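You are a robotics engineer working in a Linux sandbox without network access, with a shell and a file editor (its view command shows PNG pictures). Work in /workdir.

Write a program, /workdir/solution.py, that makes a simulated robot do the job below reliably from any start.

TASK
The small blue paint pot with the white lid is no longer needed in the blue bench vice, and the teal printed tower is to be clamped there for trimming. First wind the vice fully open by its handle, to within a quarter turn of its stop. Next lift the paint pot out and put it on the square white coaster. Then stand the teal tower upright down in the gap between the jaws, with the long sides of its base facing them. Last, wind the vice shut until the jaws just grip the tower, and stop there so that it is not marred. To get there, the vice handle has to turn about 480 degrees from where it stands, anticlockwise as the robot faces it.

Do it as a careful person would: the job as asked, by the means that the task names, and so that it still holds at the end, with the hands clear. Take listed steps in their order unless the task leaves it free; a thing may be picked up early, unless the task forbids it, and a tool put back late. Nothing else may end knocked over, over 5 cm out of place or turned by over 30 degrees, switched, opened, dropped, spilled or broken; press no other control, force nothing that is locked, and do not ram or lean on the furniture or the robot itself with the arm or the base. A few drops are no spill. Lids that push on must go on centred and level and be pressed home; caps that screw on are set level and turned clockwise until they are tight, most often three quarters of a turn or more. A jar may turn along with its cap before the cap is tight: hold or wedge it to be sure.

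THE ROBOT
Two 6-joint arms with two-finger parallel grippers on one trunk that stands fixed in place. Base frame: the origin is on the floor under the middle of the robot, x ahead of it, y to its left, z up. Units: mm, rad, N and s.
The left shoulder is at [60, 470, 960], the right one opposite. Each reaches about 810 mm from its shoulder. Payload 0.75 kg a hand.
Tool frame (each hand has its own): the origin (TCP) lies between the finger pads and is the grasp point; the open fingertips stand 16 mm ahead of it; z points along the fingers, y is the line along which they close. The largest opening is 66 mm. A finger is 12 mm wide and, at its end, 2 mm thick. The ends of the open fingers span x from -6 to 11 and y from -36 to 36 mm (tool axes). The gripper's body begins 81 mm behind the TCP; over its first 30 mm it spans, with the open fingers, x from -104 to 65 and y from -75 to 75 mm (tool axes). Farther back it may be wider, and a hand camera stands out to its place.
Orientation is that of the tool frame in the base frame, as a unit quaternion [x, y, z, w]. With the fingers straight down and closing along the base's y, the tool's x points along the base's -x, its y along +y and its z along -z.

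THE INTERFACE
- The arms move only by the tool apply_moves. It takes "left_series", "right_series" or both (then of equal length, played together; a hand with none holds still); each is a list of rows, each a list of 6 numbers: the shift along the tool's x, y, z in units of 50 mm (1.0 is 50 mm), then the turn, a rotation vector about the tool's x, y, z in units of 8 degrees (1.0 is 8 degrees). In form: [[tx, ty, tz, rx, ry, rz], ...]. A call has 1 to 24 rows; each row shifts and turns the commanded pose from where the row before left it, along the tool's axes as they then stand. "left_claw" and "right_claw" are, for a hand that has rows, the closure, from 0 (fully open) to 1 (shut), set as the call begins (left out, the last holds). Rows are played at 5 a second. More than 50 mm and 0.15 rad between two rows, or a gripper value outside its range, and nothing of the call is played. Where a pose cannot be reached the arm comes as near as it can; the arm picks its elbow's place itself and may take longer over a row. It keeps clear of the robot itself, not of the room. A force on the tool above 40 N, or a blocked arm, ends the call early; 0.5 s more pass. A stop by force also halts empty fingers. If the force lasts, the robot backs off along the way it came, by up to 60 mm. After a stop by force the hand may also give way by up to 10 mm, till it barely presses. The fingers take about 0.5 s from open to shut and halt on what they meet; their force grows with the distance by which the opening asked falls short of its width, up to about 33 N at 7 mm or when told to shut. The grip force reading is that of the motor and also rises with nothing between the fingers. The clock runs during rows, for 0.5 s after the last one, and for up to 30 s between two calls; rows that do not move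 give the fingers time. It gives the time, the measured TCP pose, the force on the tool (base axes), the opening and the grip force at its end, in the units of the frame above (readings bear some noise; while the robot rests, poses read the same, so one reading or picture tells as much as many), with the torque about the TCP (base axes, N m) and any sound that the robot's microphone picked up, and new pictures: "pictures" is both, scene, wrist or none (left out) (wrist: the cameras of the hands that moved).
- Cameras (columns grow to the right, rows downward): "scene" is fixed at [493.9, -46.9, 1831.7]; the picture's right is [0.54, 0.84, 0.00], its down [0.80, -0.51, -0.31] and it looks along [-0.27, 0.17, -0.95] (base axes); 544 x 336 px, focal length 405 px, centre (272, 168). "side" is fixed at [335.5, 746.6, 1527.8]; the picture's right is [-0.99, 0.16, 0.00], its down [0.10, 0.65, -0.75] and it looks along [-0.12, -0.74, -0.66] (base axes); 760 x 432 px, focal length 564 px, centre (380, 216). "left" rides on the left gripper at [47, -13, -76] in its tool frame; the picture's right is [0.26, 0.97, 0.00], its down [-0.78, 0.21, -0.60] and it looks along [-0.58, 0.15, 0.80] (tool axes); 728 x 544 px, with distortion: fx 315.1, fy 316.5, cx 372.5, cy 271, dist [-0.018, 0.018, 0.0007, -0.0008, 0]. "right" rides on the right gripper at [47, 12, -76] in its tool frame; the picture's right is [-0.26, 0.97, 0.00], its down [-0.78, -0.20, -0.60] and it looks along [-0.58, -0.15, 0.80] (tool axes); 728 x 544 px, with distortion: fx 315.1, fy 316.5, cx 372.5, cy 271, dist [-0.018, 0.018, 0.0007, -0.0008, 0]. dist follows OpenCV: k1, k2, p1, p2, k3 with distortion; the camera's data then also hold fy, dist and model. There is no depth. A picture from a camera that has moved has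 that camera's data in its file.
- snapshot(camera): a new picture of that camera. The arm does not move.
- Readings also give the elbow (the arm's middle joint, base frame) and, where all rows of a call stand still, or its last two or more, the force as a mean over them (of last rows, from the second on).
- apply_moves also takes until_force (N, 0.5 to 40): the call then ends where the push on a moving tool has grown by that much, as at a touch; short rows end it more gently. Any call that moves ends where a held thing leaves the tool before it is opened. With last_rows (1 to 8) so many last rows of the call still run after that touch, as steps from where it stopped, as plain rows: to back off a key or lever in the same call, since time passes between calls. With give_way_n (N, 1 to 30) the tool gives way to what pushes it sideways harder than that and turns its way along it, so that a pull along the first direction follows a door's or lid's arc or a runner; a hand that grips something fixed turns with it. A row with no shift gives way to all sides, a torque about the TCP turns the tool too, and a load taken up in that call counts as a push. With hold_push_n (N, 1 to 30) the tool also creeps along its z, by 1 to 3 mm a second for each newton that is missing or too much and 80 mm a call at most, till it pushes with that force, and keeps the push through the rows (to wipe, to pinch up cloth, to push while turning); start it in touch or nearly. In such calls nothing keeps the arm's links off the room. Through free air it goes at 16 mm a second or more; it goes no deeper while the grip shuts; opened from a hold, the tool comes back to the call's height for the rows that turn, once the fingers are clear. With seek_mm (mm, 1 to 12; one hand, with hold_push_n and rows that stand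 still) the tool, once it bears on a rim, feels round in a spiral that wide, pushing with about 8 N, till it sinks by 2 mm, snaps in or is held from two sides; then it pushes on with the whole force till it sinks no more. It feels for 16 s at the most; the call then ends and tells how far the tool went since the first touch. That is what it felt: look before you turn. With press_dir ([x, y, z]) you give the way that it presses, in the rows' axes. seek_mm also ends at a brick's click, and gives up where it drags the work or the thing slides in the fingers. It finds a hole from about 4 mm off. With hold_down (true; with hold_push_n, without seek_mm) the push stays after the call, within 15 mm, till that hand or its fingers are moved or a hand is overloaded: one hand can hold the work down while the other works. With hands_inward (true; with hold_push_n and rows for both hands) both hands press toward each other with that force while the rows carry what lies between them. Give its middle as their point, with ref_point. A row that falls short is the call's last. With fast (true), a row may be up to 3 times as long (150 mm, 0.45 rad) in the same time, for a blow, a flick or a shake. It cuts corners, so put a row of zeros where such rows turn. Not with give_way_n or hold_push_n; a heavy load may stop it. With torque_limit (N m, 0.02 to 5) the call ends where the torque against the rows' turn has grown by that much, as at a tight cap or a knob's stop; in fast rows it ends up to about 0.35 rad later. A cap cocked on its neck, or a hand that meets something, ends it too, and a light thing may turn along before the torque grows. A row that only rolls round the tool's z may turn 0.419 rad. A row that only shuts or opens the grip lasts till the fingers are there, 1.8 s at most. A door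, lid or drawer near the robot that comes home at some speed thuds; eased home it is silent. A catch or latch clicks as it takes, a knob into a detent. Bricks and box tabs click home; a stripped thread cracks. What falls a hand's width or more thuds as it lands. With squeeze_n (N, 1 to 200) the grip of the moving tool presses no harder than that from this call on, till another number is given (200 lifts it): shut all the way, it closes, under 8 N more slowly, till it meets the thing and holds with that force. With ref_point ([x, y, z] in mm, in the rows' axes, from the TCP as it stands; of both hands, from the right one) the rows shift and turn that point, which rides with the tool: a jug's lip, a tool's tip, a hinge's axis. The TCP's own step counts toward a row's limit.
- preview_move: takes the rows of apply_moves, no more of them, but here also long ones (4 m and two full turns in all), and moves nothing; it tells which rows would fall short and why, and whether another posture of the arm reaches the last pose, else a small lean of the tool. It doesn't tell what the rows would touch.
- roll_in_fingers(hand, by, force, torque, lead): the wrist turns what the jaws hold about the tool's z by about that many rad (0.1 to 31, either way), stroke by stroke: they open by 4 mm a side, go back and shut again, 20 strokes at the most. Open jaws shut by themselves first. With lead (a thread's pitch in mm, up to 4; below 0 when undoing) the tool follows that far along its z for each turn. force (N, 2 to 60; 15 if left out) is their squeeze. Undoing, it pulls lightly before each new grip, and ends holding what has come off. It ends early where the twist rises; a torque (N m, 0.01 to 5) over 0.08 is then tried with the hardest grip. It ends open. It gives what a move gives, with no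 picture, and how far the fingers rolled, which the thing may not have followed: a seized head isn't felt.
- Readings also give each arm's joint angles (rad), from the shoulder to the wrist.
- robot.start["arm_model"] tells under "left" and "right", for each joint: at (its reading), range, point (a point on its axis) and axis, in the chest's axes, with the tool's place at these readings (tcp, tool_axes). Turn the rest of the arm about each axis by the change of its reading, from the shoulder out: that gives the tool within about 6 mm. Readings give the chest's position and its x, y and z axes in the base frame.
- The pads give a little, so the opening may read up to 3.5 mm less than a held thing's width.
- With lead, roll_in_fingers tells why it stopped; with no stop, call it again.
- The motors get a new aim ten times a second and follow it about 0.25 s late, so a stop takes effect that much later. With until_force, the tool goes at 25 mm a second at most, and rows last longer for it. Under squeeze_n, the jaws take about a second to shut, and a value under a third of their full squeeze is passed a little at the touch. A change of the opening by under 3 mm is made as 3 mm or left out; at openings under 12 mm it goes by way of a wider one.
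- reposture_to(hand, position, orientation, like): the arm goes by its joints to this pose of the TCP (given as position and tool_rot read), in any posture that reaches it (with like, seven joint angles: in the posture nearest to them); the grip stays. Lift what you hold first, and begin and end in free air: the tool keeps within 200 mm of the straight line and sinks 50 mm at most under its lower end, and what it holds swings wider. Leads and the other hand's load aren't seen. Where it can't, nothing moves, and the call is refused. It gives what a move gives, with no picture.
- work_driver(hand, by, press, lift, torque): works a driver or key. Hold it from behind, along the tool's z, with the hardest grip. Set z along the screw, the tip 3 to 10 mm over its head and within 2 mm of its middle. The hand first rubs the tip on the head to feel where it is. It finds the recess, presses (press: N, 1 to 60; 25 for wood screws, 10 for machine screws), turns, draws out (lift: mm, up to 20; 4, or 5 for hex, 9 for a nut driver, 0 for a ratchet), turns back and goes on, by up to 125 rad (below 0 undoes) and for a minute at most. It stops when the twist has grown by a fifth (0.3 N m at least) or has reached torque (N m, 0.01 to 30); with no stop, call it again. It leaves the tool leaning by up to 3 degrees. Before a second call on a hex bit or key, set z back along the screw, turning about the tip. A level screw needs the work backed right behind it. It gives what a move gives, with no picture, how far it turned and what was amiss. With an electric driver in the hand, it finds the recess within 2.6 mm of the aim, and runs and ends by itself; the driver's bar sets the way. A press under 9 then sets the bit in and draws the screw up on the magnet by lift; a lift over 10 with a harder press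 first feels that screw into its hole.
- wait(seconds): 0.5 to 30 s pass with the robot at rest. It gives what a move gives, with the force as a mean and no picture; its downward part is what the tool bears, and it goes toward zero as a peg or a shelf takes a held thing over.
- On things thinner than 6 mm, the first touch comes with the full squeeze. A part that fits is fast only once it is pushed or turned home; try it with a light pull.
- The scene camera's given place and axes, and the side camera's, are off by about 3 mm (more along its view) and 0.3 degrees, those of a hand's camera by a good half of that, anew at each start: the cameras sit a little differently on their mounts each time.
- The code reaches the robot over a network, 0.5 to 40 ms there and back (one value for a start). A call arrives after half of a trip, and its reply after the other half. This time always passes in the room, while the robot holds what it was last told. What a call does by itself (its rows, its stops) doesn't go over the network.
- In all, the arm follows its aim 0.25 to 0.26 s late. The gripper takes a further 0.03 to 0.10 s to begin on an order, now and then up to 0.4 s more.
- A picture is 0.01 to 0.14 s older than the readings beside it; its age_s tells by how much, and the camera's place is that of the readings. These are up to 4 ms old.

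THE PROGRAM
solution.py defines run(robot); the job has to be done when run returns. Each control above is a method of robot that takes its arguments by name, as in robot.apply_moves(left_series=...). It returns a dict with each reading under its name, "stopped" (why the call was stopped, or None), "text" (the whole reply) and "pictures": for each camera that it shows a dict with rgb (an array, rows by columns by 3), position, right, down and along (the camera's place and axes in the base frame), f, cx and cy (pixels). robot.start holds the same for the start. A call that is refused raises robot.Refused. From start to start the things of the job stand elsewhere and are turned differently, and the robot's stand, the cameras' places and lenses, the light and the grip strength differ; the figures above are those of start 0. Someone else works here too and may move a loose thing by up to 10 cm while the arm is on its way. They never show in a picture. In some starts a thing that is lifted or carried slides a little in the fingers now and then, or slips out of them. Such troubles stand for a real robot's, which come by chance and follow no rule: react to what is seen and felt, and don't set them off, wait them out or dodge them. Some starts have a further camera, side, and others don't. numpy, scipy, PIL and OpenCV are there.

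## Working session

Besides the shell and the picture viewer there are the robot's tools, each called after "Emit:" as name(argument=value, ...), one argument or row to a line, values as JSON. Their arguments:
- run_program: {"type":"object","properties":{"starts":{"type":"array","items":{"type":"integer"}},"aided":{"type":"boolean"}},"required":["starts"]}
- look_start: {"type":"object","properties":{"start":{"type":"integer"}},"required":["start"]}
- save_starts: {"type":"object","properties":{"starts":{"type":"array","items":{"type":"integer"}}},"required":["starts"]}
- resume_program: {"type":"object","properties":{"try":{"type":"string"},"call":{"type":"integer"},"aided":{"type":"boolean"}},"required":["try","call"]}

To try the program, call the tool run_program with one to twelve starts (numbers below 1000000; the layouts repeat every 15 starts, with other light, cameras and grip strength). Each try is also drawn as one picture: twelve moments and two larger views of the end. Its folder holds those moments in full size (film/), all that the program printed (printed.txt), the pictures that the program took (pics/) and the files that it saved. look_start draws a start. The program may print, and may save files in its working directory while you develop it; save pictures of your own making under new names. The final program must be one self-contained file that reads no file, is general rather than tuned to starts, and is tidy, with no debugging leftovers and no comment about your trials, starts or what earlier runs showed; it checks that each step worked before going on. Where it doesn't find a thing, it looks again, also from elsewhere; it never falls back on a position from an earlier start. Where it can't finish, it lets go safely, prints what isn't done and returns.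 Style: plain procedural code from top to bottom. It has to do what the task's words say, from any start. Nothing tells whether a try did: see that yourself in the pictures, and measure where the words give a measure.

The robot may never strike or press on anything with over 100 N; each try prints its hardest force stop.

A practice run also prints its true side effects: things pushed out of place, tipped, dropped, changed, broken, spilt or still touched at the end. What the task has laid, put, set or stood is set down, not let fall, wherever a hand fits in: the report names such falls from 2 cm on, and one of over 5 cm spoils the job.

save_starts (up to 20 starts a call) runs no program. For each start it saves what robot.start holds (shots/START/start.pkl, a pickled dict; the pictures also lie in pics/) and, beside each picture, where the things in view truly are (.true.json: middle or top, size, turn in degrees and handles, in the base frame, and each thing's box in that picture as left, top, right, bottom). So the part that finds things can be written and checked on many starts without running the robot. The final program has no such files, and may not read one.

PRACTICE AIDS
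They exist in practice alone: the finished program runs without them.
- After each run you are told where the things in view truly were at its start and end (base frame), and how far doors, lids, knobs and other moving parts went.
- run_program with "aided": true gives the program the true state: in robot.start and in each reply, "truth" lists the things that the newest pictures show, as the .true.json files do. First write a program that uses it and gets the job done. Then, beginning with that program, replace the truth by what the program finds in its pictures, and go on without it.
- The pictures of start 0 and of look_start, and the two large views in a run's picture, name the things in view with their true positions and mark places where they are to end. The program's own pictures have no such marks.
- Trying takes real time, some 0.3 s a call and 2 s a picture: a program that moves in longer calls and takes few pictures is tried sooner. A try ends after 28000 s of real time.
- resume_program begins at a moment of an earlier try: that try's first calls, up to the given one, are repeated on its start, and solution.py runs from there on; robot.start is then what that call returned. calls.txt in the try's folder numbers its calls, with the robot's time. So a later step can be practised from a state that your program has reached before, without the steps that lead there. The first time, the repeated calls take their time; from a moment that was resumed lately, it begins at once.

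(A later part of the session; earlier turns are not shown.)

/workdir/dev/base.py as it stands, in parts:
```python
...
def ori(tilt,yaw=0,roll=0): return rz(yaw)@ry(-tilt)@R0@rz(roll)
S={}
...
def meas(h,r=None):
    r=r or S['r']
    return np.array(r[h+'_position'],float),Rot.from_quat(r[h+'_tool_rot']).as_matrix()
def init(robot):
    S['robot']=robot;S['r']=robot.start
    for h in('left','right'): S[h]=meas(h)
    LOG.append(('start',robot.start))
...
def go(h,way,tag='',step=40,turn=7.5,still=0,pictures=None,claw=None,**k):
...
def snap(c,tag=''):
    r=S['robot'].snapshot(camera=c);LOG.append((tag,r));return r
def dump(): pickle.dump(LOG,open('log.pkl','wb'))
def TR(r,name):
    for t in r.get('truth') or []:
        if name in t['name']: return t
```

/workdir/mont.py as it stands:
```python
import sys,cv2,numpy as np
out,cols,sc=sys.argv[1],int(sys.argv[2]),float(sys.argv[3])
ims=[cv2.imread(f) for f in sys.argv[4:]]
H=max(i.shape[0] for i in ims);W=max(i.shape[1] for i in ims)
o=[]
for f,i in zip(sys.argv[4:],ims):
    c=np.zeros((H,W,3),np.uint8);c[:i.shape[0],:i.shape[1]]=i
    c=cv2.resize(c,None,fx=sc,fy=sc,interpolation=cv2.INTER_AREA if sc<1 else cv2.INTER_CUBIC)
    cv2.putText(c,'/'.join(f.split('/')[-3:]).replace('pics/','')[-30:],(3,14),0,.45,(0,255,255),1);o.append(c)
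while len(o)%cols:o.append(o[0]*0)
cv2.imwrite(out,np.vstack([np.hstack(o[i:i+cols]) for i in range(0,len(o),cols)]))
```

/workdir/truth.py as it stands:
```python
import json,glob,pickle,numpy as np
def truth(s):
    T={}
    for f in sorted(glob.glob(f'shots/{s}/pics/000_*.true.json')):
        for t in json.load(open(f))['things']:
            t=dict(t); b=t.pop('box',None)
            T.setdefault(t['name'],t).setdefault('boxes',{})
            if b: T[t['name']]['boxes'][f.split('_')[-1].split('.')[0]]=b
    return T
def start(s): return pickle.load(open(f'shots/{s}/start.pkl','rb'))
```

View /workdir/v/m.png

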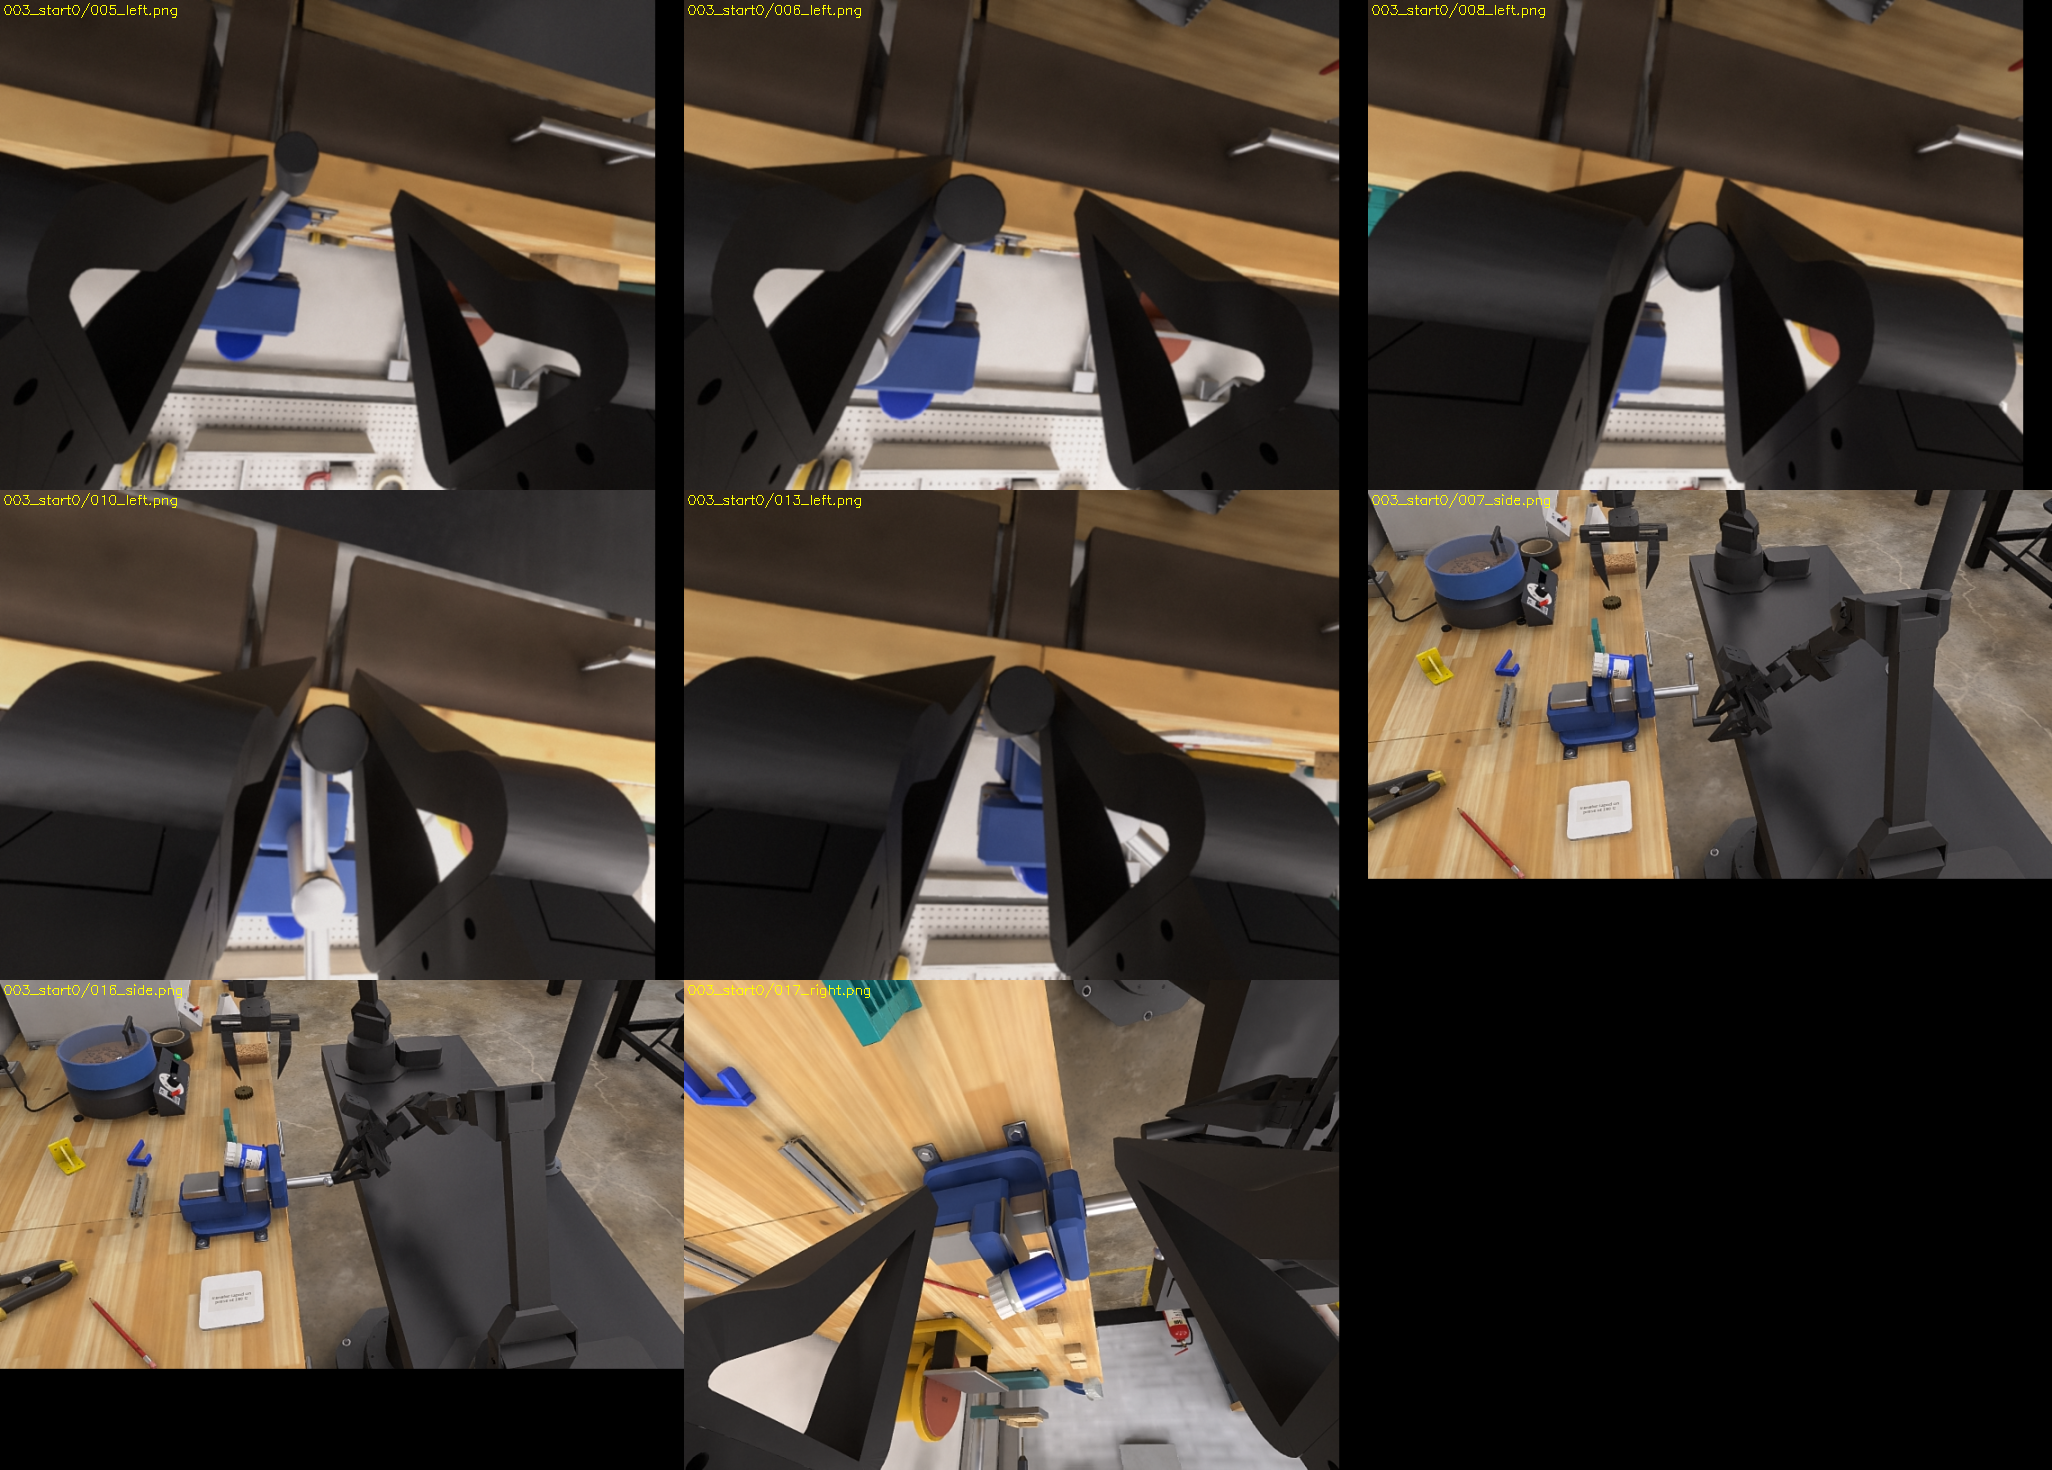

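```bash
cd /workdir; python3 -c "
import cv2,numpy as np
def c(f,x,y,w,rot=True):
    i=cv2.imread(f);i=cv2.getRectSubPix(i,(w,w),(x,y));i=cv2.resize(i,(800,800),interpolation=cv2.INTER_CUBIC)
    i=(255*(i/255.)**.7).astype(np.uint8)
    return i[::-1,::-1] if rot else i
A='runs/002_start0/pics/';B='runs/003_start0/pics/'
cv2.imwrite('v/m.png',np.vstack([np.hstack([c(A+'021_right.png',360,200,320),c(B+'017_right.png',350,260,260)]),np.hstack([c(A+'010_left.png',390,210,380),c(A+'011_left.png',490,210,430)])]))
"
```

```text
(no output)
```

View /workdir/v/m.png

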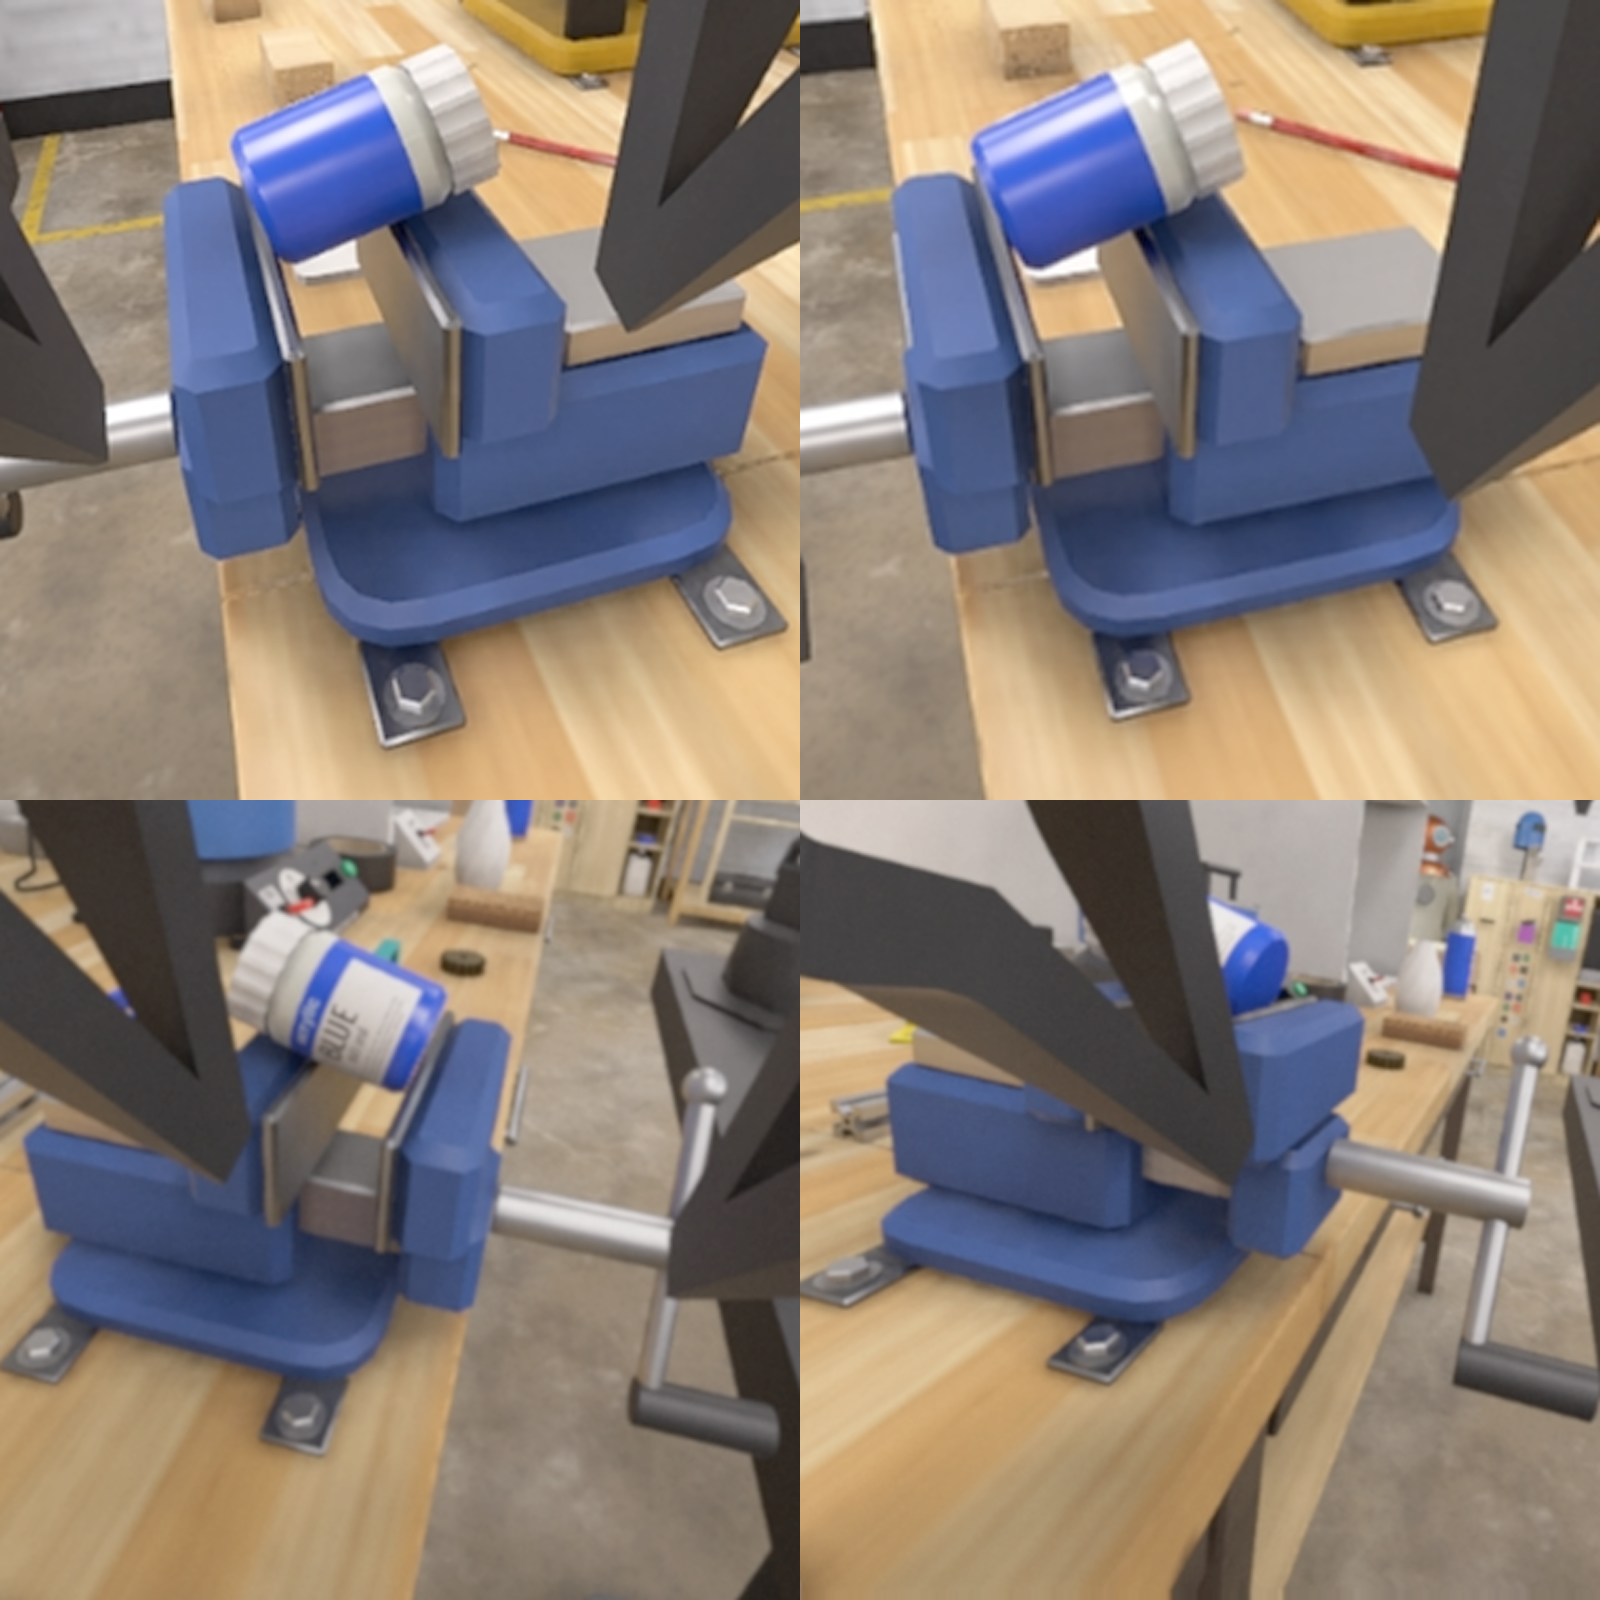

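```bash
cd /workdir; cat > dev/e2.py <<'E'
def run(robot):
    init(robot)
    H=TR(robot.start,'handle');P=np.array(H['pivot']);K=np.array(H['handles'][0])
    h='left';o='right'
    go(o,[(P+[20,-260,200],ori(10,30))],'away')
    go(o,[(P+[70,-170,130],ori(10,90))],'watch')
    R=ori(55)
    off=np.array([0,-14,4])
    P=P+off;K=K+off
    go(h,[(K+[-50,0,150],ori(30))],'pre0')
    go(h,[(K+[0,0,-5]-R[:,2]*50,R)],'pre',still=1,claw=0.3)
    go(h,[(K+[0,0,-5],R)],'in',pictures='wrist',step=10,still=1)
    go(h,[],'grip',still=5,claw=1,squeeze_n=15,pictures='wrist')
    a0=np.degrees(np.arctan2(K[2]-P[2],K[1]-P[1]))
    def at(a): return np.array([K[0]+(a-a0)/60,P[1]+60*np.cos(np.radians(a)),P[2]+60*np.sin(np.radians(a))])
    a=a0
    for i in range(17):
        way=[(at(a-10*j),R) for j in(1,2,3)];a-=30
        r=go(h,way,'a%.0f'%(a-a0+480),pictures='wrist' if i%4==1 or i>14 else None)
        p=meas(h)[0]-P
        t=TR(r,'handle');pot=TR(r,'pot')
        if i%2==1 or i>14: 
            r2=snap('right');t=TR(r2,'handle');pot=TR(r2,'pot')
            print('     meas ang %.1f r %.1f'%((np.degrees(np.arctan2(p[2],p[1]))-a0+120)%360,np.hypot(p[1],p[2])),t and t['now'],pot and (pot['centre'],pot['tilt'],pot['yaw']))
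        if r['stopped']:break
    snap('side')
    dump()
E
cat dev/base.py dev/e2.py > solution.py
```

```text
(no output)
```

Emit:
run_program(
  starts=[0],
  aided=true,
)

```text
start 0: the program ran to its end; ended at 36 s after 33 calls; force stops 1, the hardest at 40 N; side effects: vice screw is still touched; picture: runs/004_start0/film.png
truly, at the start (base frame, mm): vice handle middle [268.0, 76.0, 907.0], turned to 480.0 degrees (shut 0.0, open 2400.0); settled paint pot middle [390.0, 75.0, 994.0], turned -179.0 degrees; blank coaster middle [430.0, 260.0, 863.0], turned 180.0 degrees; stringy test tower middle [430.0, -140.0, 899.0], turned -90.0 degrees; bench vice jaw gap top [375.0, 70.0, 928.0], turned -90.0 degrees; vice jaw middle [369.0, 70.0, 928.0], slid to 8.0 (shut 0.0, open 40.0); pencil middle [590.0, 290.0, 864.0], turned -50.0 degrees; extrusion offcut middle [600.0, 0.0, 870.0], turned 180.0 degrees; tarnished brass gear middle [400.0, -330.0, 867.0], turned 180.0 degrees; rough wood offcut middle [430.0, 500.0, 877.0], turned 180.0 degrees; polishing tumbler power switch middle [548.0, -285.0, 910.0], turned to -0.0 degrees (shut 0.0, open 44.0); wall hook middle [609.0, -130.0, 868.0], turned -106.0 degrees
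truly, at the end (base frame, mm): vice handle middle [260.0, 57.0, 918.0], turned to -0.0 degrees (shut 0.0, open 2400.0); settled paint pot middle [390.0, 75.0, 994.0], turned -178.0 degrees; blank coaster middle [430.0, 260.0, 863.0], turned 180.0 degrees; stringy test tower middle [430.0, -140.0, 899.0], turned -90.0 degrees; bench vice jaw gap top [375.0, 70.0, 928.0], turned -90.0 degrees; vice jaw middle [361.0, 70.0, 928.0], slid to -0.0 (shut 0.0, open 40.0); tarnished brass gear middle [400.0, -330.0, 867.0], turned 180.0 degrees; polishing tumbler power switch middle [548.0, -285.0, 910.0], turned to -0.0 degrees (shut 0.0, open 44.0); extrusion offcut middle [600.0, 0.0, 870.0], turned 180.0 degrees; wall hook middle [609.0, -130.0, 868.0], turned -106.0 degrees; polishing tumbler timer dial middle [555.0, -338.0, 911.0], turned to 0.0 degrees (shut 0.0, open 120.0); drill bench third drawer middle [491.0, -283.0, 746.0], slid to 0.0 (shut 0.0, open 340.0); polishing tumbler lid middle [686.0, -370.0, 1006.0], turned to -0.0 degrees (shut 0.0, open 100.0); printed bracket middle [750.0, -120.0, 885.0], turned -143.0 degrees; polishing tumbler start button middle [559.0, -459.0, 907.0], slid to -0.0 (shut 0.0, open 4.0); polishing tumbler middle [664.0, -370.0, 930.0], turned -90.0 degrees
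truly, parts that move: vice handle turns from 0 (shut) to 2400 (open) degrees: 480 at the start, -0 to 480.6 on the way, -0 at the end; vice jaw slides from 0 (shut) to 40 (open) mm: 8 at the start, -0 to 8 on the way, -0 at the end; polishing tumbler power switch turns from 0 (shut) to 44 (open) degrees: -0 at the start, -0 to -0 on the way, -0 at the end; polishing tumbler timer dial turns from 0 (shut) to 120 (open) degrees: 0 at the start, 0 to 0 on the way, 0 at the end; drill bench third drawer slides from 0 (shut) to 340 (open) mm: 0 at the start, 0 to 0 on the way, 0 at the end; polishing tumbler start button slides from 0 (shut) to 4 (open) mm: -0 at the start, -0 to -0 on the way, -0 at the end; polishing tumbler lid turns from 0 (shut) to 100 (open) degrees: -0 at the start, -0 to -0 on the way, -0 at the end; drill bench second drawer slides from 0 (shut) to 340 (open) mm: 0 at the start, 0 to 0 on the way, 0 at the end
7 -0.9] w 14.3 15.5 
     meas ang 66.4 r 62.4 425.0 ([390.0, 75.0, 994.0], 71, -178.0)
a390 left t=15.8 p [231.9   6.9 887.3] err [ 0.4  2.9 -4.7] rot [ 0.2 -0.   0.2] F [ 1.  18.7 -4.1] w 14.8 16.9 
a360 left t=16.9 p [231.8   0.9 901.9] err [  0.8   4.9 -20.1] rot [ 1.9 -0.2  0.3] F [  2.2   5.1 -12.4] w 14.6 16.5 
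     meas ang 20.1 r 58.7 377.9 ([390.0, 75.0, 994.0], 71, -178.0)
a330 left t=18.6 p [231.3   0.5 937.2] err [  0.8  -3.5 -14.8] rot [ 1.2 -0.7 -0.6] F [  3.9 -18.5  -7.5] w 14.8 14.6 
a300 left t=19.7 p [230.9  22.  968.1] err [ 0.9 -4.  -5.9] rot [ 0.2 -0.8 -0.4] F [  3.1 -23.6  -0.9] w 14.3 12.7 
     meas ang 306.4 r 57.3 307.5 ([390.0, 75.0, 994.0], 71, -178.0)
a270 left t=21.4 p [231.1  53.8 976.2] err [ 1.6 -2.2 -5.8] rot [ 1.1 -0.7  0.2] F [  1.5 -20.9  -2.5] w 13.5 14.4 
a240 left t=22.5 p [230.6  84.4 968.2] err [ 1.6 -1.6 -5.8] rot [ 1.3 -0.3  0.5] F [  2.6 -22.1  -4.1] w 13.0 13.3 
     meas ang 238.4 r 54.2 244.0 ([390.0, 75.0, 994.0], 71, -178.0)
a210 left t=24.2 p [229.6 105.  947.4] err [ 1.1 -3.  -4.6] rot [ 0.6 -0.7 -0.2] F [  2.6 -23.7  -4.9] w 12.5 15.4 
a180 left t=25.4 p [228.9 112.5 930.4] err [ 0.9 -3.5  8.4] rot [-1.2 -0.7 -0.1] F [ 0.8 -7.8  6.6] w 12.2 15.1 
     meas ang 188.5 r 57.1 200.8 ([390.0, 75.0, 994.0], 71, -178.0)
a150 left t=27.0 p [228.7 115.2 892.5] err [1.2 7.2 0.5] rot [ 0.2 -0.2  1.6] F [-0.9 18.1  3.1] w 11.2 16.4 
a120 left t=28.2 p [228.  102.1 860.3] err [ 1.  16.1 -9.7] rot [1.3 0.3 2.6] F [-3.2 30.2 -2.3] w 10.7 13.8 
     meas ang 126.8 r 77.0 138.4 ([390.0, 75.0, 994.0], 71, -178.0)
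a90 left t=29.9 p [226.7  68.6 847.6] err [  0.2  12.6 -14.4] rot [2.  1.1 1.7] F [ 1.3 23.6 -9.4] w 12.0 16.9 
a60 left t=31.5 p [225.6  30.7 859.9] err [ -0.4   4.7 -10.1] rot [0.9 0.7 0.2] F [ 3.1 14.6 -6.7] w 13.5 17.4 
     meas ang 67.9 r 67.1 64.2 ([390.0, 75.0, 994.0], 71, -178.0)
a30 left t=33.2 p [225.2   6.4 887.3] err [-0.3  2.4 -4.7] rot [ 0.3 -0.   0.3] F [ 0.2 17.6 -2.5] w 14.3 16.8 
a0 left t=34.3 p [225.2   0.6 902. ] err [  0.2   4.6 -20. ] rot [ 2.  -0.   0.5] F [ -0.2   8.1 -11. ] w 14.3 17.5 
     meas ang 19.9 r 58.9 16.9 ([390.0, 75.0, 994.0], 71, -178.0)
a-30 left t=36.1 p [225.1  -1.4 921.2] err [  0.6  -5.4 -30.8] rot [ 2.9 -0.  -1.3] F [-0.1  4.3 -1.2] w 14.6 16.3 stopped in row 3 (left hand): the force on the tool passed its limit at 40 N (the readings are from after the stop); the commanded pose is now the measured one
     meas ang 0.8 r 57.4 -0.0 ([390.0, 75.0, 994.0], 71, -178.0)
```

```bash
cd /workdir; P=runs/004_start0/pics; ls $P/*.png | tr '\n' ' '; python3 -c "
import cv2,numpy as np,glob
def c(f,x,y,w,rot=True):
    i=cv2.imread(f);i=cv2.getRectSubPix(i,(w,w),(x,y));i=cv2.resize(i,(520,520),interpolation=cv2.INTER_CUBIC)
    i=(255*(i/255.)**.7).astype(np.uint8)
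    return i[::-1,::-1] if rot else i
R=sorted(glob.glob('$P/*_right.png'));L=sorted(glob.glob('$P/*_left.png'));S=sorted(glob.glob('$P/*_side.png'))
cv2.imwrite('v/m.png',np.vstack([np.hstack([c(R[1],380,280,200),c(R[-1],380,280,200),c(S[-1],300,220,220,0)]),np.hstack([c(L[i],370,270,400) for i in (2,4,-1)])]))
"
```

```text
runs/004_start0/pics/000_left.png runs/004_start0/pics/000_right.png runs/004_start0/pics/000_scene.png runs/004_start0/pics/000_side.png runs/004_start0/pics/006_left.png runs/004_start0/pics/007_left.png runs/004_start0/pics/010_left.png runs/004_start0/pics/011_right.png runs/004_start0/pics/015_right.png runs/004_start0/pics/017_left.png runs/004_start0/pics/018_right.png runs/004_start0/pics/022_right.png runs/004_start0/pics/024_left.png runs/004_start0/pics/025_right.png runs/004_start0/pics/029_right.png runs/004_start0/pics/031_left.png runs/004_start0/pics/032_right.png runs/004_start0/pics/035_left.png runs/004_start0/pics/036_right.png runs/004_start0/pics/037_left.png runs/004_start0/pics/038_right.png runs/004_start0/pics/039_side.png 
```

View /workdir/v/m.png

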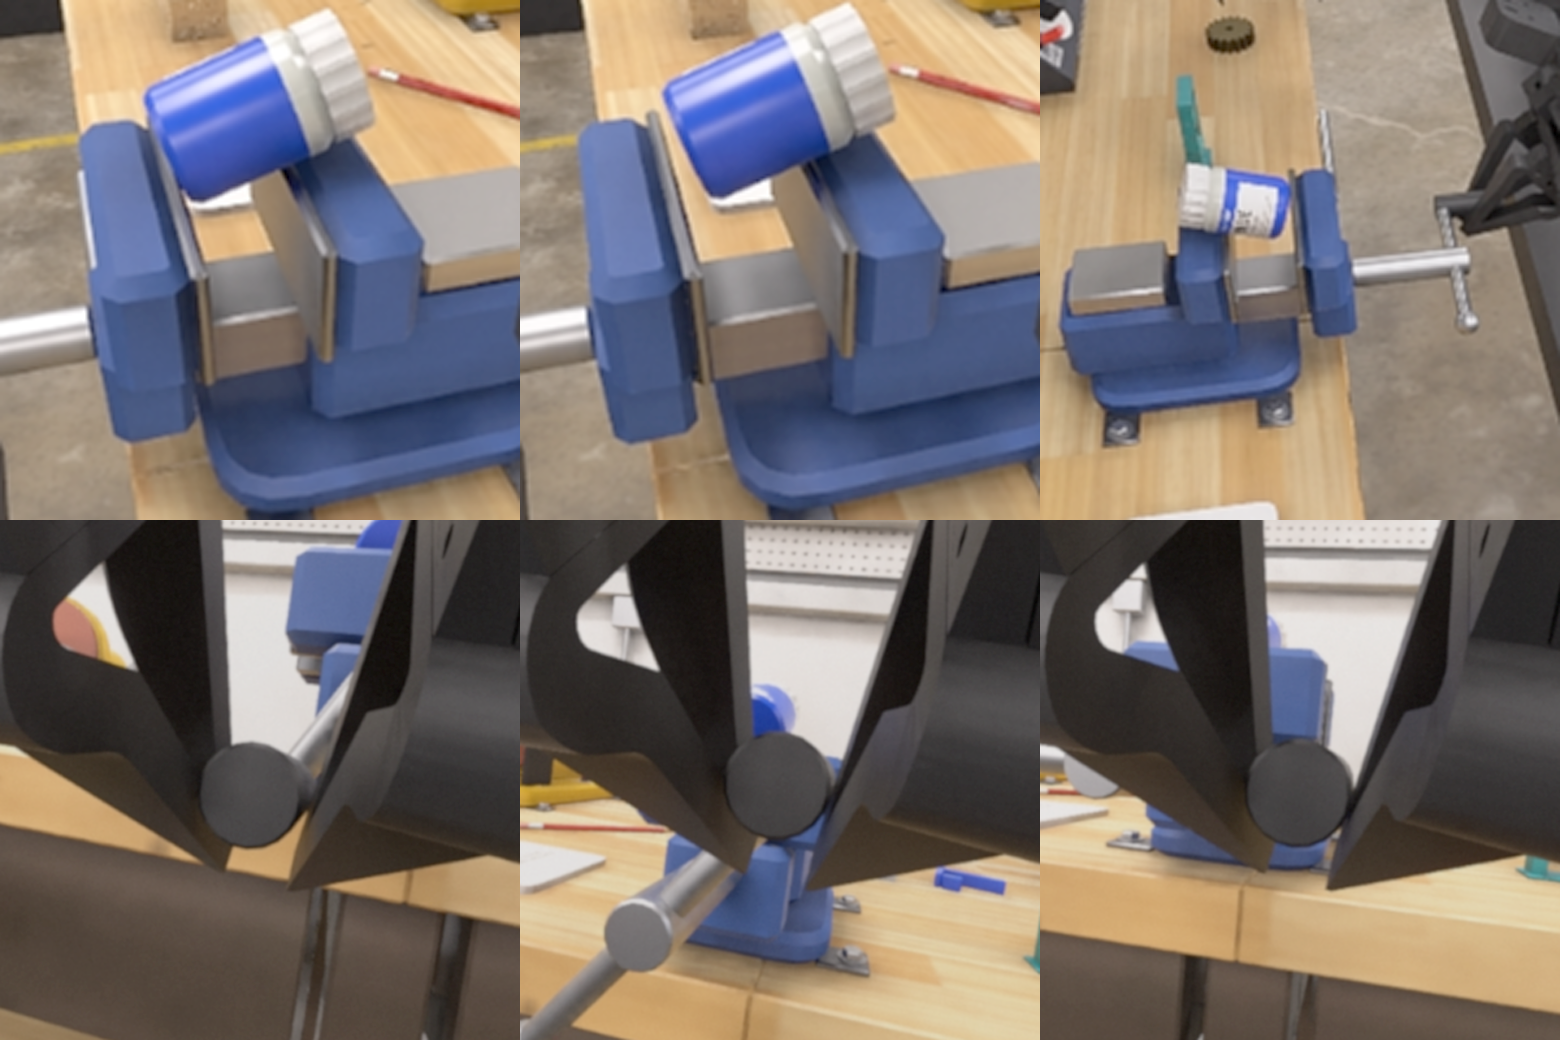

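```bash
cd /workdir
cat > dev/vis0.py <<'E'
import numpy as np, cv2
from scipy.spatial import ConvexHull
from scipy.spatial.transform import Rotation

def frame(shift=(0,0,0), turn=(0,0,0)):
    T=np.eye(4); T[:3,:3]=Rotation.from_rotvec(np.radians(turn)).as_matrix(); T[:3,3]=shift
    return T
def carry(T,P): return P@T[:3,:3].T+T[:3,3]

def block(x0,x1,half,z0,z1,bevel=0.):
    c=np.array([(x0+x1)/2,0,(z0+z1)/2]);h=np.array([(x1-x0)/2,half,(z1-z0)/2])
    signs=np.array([[i,j,k] for i in(-1,1) for j in(-1,1) for k in(-1,1)])
    if not bevel: return c+signs*h
    return np.vstack([c+signs*(h-bevel*(1-e)) for e in np.eye(3)])
def lathe(profile,axis=2,at=(0,0,0),n=24):
    a=np.arange(n)*2*np.pi/n
    P=np.vstack([np.c_[r*np.cos(a),r*np.sin(a),np.full(n,h)] for r,h in profile])
    return np.roll(P,axis-2,axis=1)+at
def slab(x0,x1,half,r,levels,n=5):
    out=[]
    for inset,z in levels:
        for q,(cx,cy) in enumerate([(x1-r,half-r),(x0+r,half-r),(x0+r,r-half),(x1-r,r-half)]):
            a=(q+np.linspace(0,1,n))*np.pi/2
            out.append(np.c_[cx+(r-inset)*np.cos(a),cy+(r-inset)*np.sin(a),np.full(n,z)])
    return np.vstack(out)
def solid(P,kind,step=3.):
    hull=ConvexHull(P);eq=hull.equations;rows=[]
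    for i,nbs in enumerate(hull.neighbors):
        for k,j in enumerate(nbs):
            c=eq[i,:3]@eq[j,:3]
            if j>i and c<0.9995:
                a,b=np.delete(hull.simplices[i],k);L=np.linalg.norm(P[a]-P[b]);n=max(1,round(L/step))
                rows+=[(a,b,(m+.5)/n,i,j,c,L/n/step) for m in range(n)]
    a,b,t,i,j,c,w=np.array(rows).T;a,b,i,j=[v.astype(int) for v in(a,b,i,j)]
    d=P[b]-P[a]
    return dict(kind=kind,P=P,planes=np.unique(eq.round(4),axis=0),a=a,b=b,t=t[:,None],at=P[a]+d*t[:,None],along=d/np.linalg.norm(d,axis=1)[:,None],n1=eq[i,:3],n2=eq[j,:3],sharp=c<.8,w=np.minimum(w,1))
def view(pic):
    K=np.array([[pic['f'],0,pic['cx']],[0,pic.get('fy',pic['f']),pic['cy']],[0,0,1.]])
    rgb=pic['rgb']
    if 'dist' in pic: rgb=cv2.undistort(rgb,K,np.array(pic['dist'],float))
    T=np.eye(4);T[:3,:3]=Rotation.from_matrix(np.c_[pic['right'],pic['down'],pic['along']]).as_matrix();T[:3,3]=pic['position']
    f=cv2.GaussianBlur(rgb.astype(np.float32),(0,0),.7)
    r,g,b=cv2.split(f)
    blue=np.clip((b-np.maximum(r,g*.9))/(b+r+25),-.05,.25)/.3
    return dict(K=K,T=T,rgb=rgb,tone=np.sqrt(f/255),blue=blue)
def project(K,P): return P[:,:2]/P[:,2:]*K[[0,1],[0,1]]+K[:2,2]
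def depth(s,T,rays):
    n=s['planes'][:,:3]@T[:3,:3].T;d=s['planes'][:,3]-n@T[:3,3]
    den=rays@n.T;t=-d/np.where(np.abs(den)<1e-9,1e-9,den)
    near=np.where(den<0,t,-np.inf).max(1);far=np.where(den>=0,t,np.inf).min(1)
    return np.where((near<far)&(far>0),near,np.inf)
def edges(v,parts,Ts):
    """parts: list of (solid, body index); returns visible samples"""
    K=v['K'];H,W=v['rgb'].shape[:2];cols=[]
    for k,(s,b) in enumerate(parts):
        T=Ts[b];eye=-T[:3,3]@T[:3,:3];ray=s['at']-eye
        f1=(ray*s['n1']).sum(1)<0;f2=(ray*s['n2']).sum(1)<0
        idx=np.flatnonzero((f1!=f2)|(f1&s['sharp']))
        P=carry(T,s['at'][idx]);ok=P[:,2]>20;idx=idx[ok];P=P[ok]
        uv=project(K,P);d=project(K,P+s['along'][idx]@T[:3,:3].T)-uv;L=np.linalg.norm(d,axis=1)
        n=np.c_[-d[:,1],d[:,0]]/(L[:,None]+1e-9)
        out=project(K,P+(s['n1']+s['n2'])[idx]@T[:3,:3].T*.1)-uv
        n*=np.where((n*out).sum(1)<0,-1,1)[:,None]
        cols.append(np.c_[np.full(len(idx),k),idx,uv,n,P[:,2],(f1!=f2)[idx],s['w'][idx]*np.minimum(1,L*P[:,2]/K[0,0])])
    E=np.vstack(cols);E=E[(E[:,2]>4)&(E[:,2]<W-5)&(E[:,3]>4)&(E[:,3]<H-5)]
    def rays(uv): return np.c_[(uv-K[:2,2])/K[[0,1],[0,1]],np.ones(len(uv))]
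    D=np.array([depth(s,Ts[b],rays(E[:,2:4])) for s,b in parts])
    E=E[D.min(0)>E[:,6]-.7]
    Do=np.array([depth(s,Ts[b],rays(E[:,2:4]+2.5*E[:,4:6])) for s,b in parts])
    kinds=np.array([s['kind'] for s,b in parts])
    beyond=np.where(np.isinf(Do.min(0)),'',kinds[Do.argmin(0)])
    k=E[:,0].astype(int)
    return dict(part=k,idx=E[:,1].astype(int),uv=E[:,2:4],n=E[:,4:6],rim=E[:,7]>0,w=E[:,8],kind=kinds[k],beyond=beyond)
def draw(v,parts,Ts,box=None,size=800):
    e=edges(v,parts,Ts)
    if box is None:
        lo,hi=e['uv'].min(0),e['uv'].max(0);c=(lo+hi)/2;w=int((hi-lo).max()+16)
    else: c=np.array(box[:2],float);w=box[2]
    s=size/w
    M=np.array([[s,0,size/2-s*c[0]],[0,s,size/2-s*c[1]]])
    im=cv2.warpAffine(v['rgb'],M,(size,size),flags=cv2.INTER_CUBIC);im=(255*(im/255.)**.7).astype(np.uint8)
    for u,r in zip(e['uv'],e['rim']):
        cv2.circle(im,tuple(((M[:,:2]@u+M[:,2])*8).astype(int)),10,(255,0,0) if r else (0,255,0),-1,cv2.LINE_AA,3)
    return im[...,::-1]
E
cat > dev/vice0.py <<'E'
from vis0 import *
D0=dict(jx0=3,jx1=29,jh=45,jz0=70,jz1=113,jb=6, px=3,ph=45,pz0=69,pz1=114,
 bx0=0,bx1=100,bh=30,bz0=25,bz1=70,bb=6, sx0=-35,sx1=90,sh=55,sr=25,sz1=18,sb=4,
 ax0=38,ax1=92,ah=22,az1=82, mx1=-49,mx0=-75, nx0=-76,nx1=-50,nh=24,nz0=22,nz1=70,nb=6, lh=18,lz0=45,
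 spr=8,spx=-151,barx=-144,barr=4,ballz=54,ballr=7,kr=7.5,kx0=-188,kx1=-141,
 fx0=-12,fx1=65,fw=11,fy=82,
 potx=-4,poty=5,potz=134,pott=71)
def shapes(D):
    g=type('g',(),D)
    ball=[(g.ballr*np.sin(a),g.ballz+g.ballr*np.cos(a)) for a in np.linspace(.15,np.pi-.15,9)]
    L=[(block(g.jx0,g.jx1,g.jh,g.jz0,g.jz1,g.jb),'blue',0),
       (block(0,g.px,g.ph,g.pz0,g.pz1),'steel',0),
       (block(g.bx0,g.bx1,g.bh,g.bz0,g.bz1,g.bb),'blue',0),
       (slab(g.sx0,g.sx1,g.sh,g.sr,[(0,0),(0,g.sz1-g.sb),(g.sb,g.sz1)]),'blue',0),
       (block(g.ax0,g.ax1,g.ah,70,g.az1),'steel',0),
       (block(g.mx0,g.mx1,g.jh,g.jz0,g.jz1,g.jb),'blue',1),
       (block(-46-g.px,-46,g.ph,g.pz0,g.pz1),'steel',1),
       (block(g.nx0,g.nx1,g.nh,g.nz0,g.nz1,g.nb),'blue',1),
       (block(-55,20,g.lh,g.lz0,68),'steel',1),
       (lathe([(g.spr,g.spx),(g.spr,-70)],0),'steel',2),
       (lathe([(g.barr,-60),(g.barr,g.ballz)],1,(g.barx,0,0),n=16),'steel',2),
       (lathe(ball,1,(g.barx,0,0),n=16),'steel',2),
       (lathe([(g.kr,g.kx0),(g.kr,g.kx1)],0,(0,-60,0)),'black',2)]
    for x in(g.fx0,g.fx1):
        L.append((block(x-g.fw,x+g.fw,g.fy,0,2),'steel',0))
    L+=[(lathe([(17,-31.5),(19.5,-29),(19.5,8)]),'paint',3),(lathe([(19.5,8),(19.5,13),(17,17)]),'white',3),(lathe([(19.5,17.5),(19.5,31.5)]),'white',3)]
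    return L
def bodies(V,wound,D):
    s=wound/60
    return [V,V@frame((s,0,0)),V@frame((s,0,58),(wound,0,0)),V@frame((D['potx'],D['poty'],D['potz']),(0,D['pott'],0))]
E
cat > dev/t1.py <<'E'
import sys;sys.path+=['/workdir','/workdir/dev']
from truth import *
from vice0 import *
parts=[(solid(P,k),b) for P,k,b in shapes(D0)]
ims=[]
for s in (0,1,2,4,7,8):
    d=start(s);T=truth(s);V=frame(np.array(T['vice jaw']['centre'])+[25,0,-68])
    v=view(d['pictures']['side'])
    ims.append(draw(v,parts,[np.linalg.inv(v['T'])@B for B in bodies(V,480,D0)],size=660))
cv2.imwrite('v/m.png',np.vstack([np.hstack(ims[:3]),np.hstack(ims[3:])]))
E
python3 dev/t1.py
```

```text
(no output)
```

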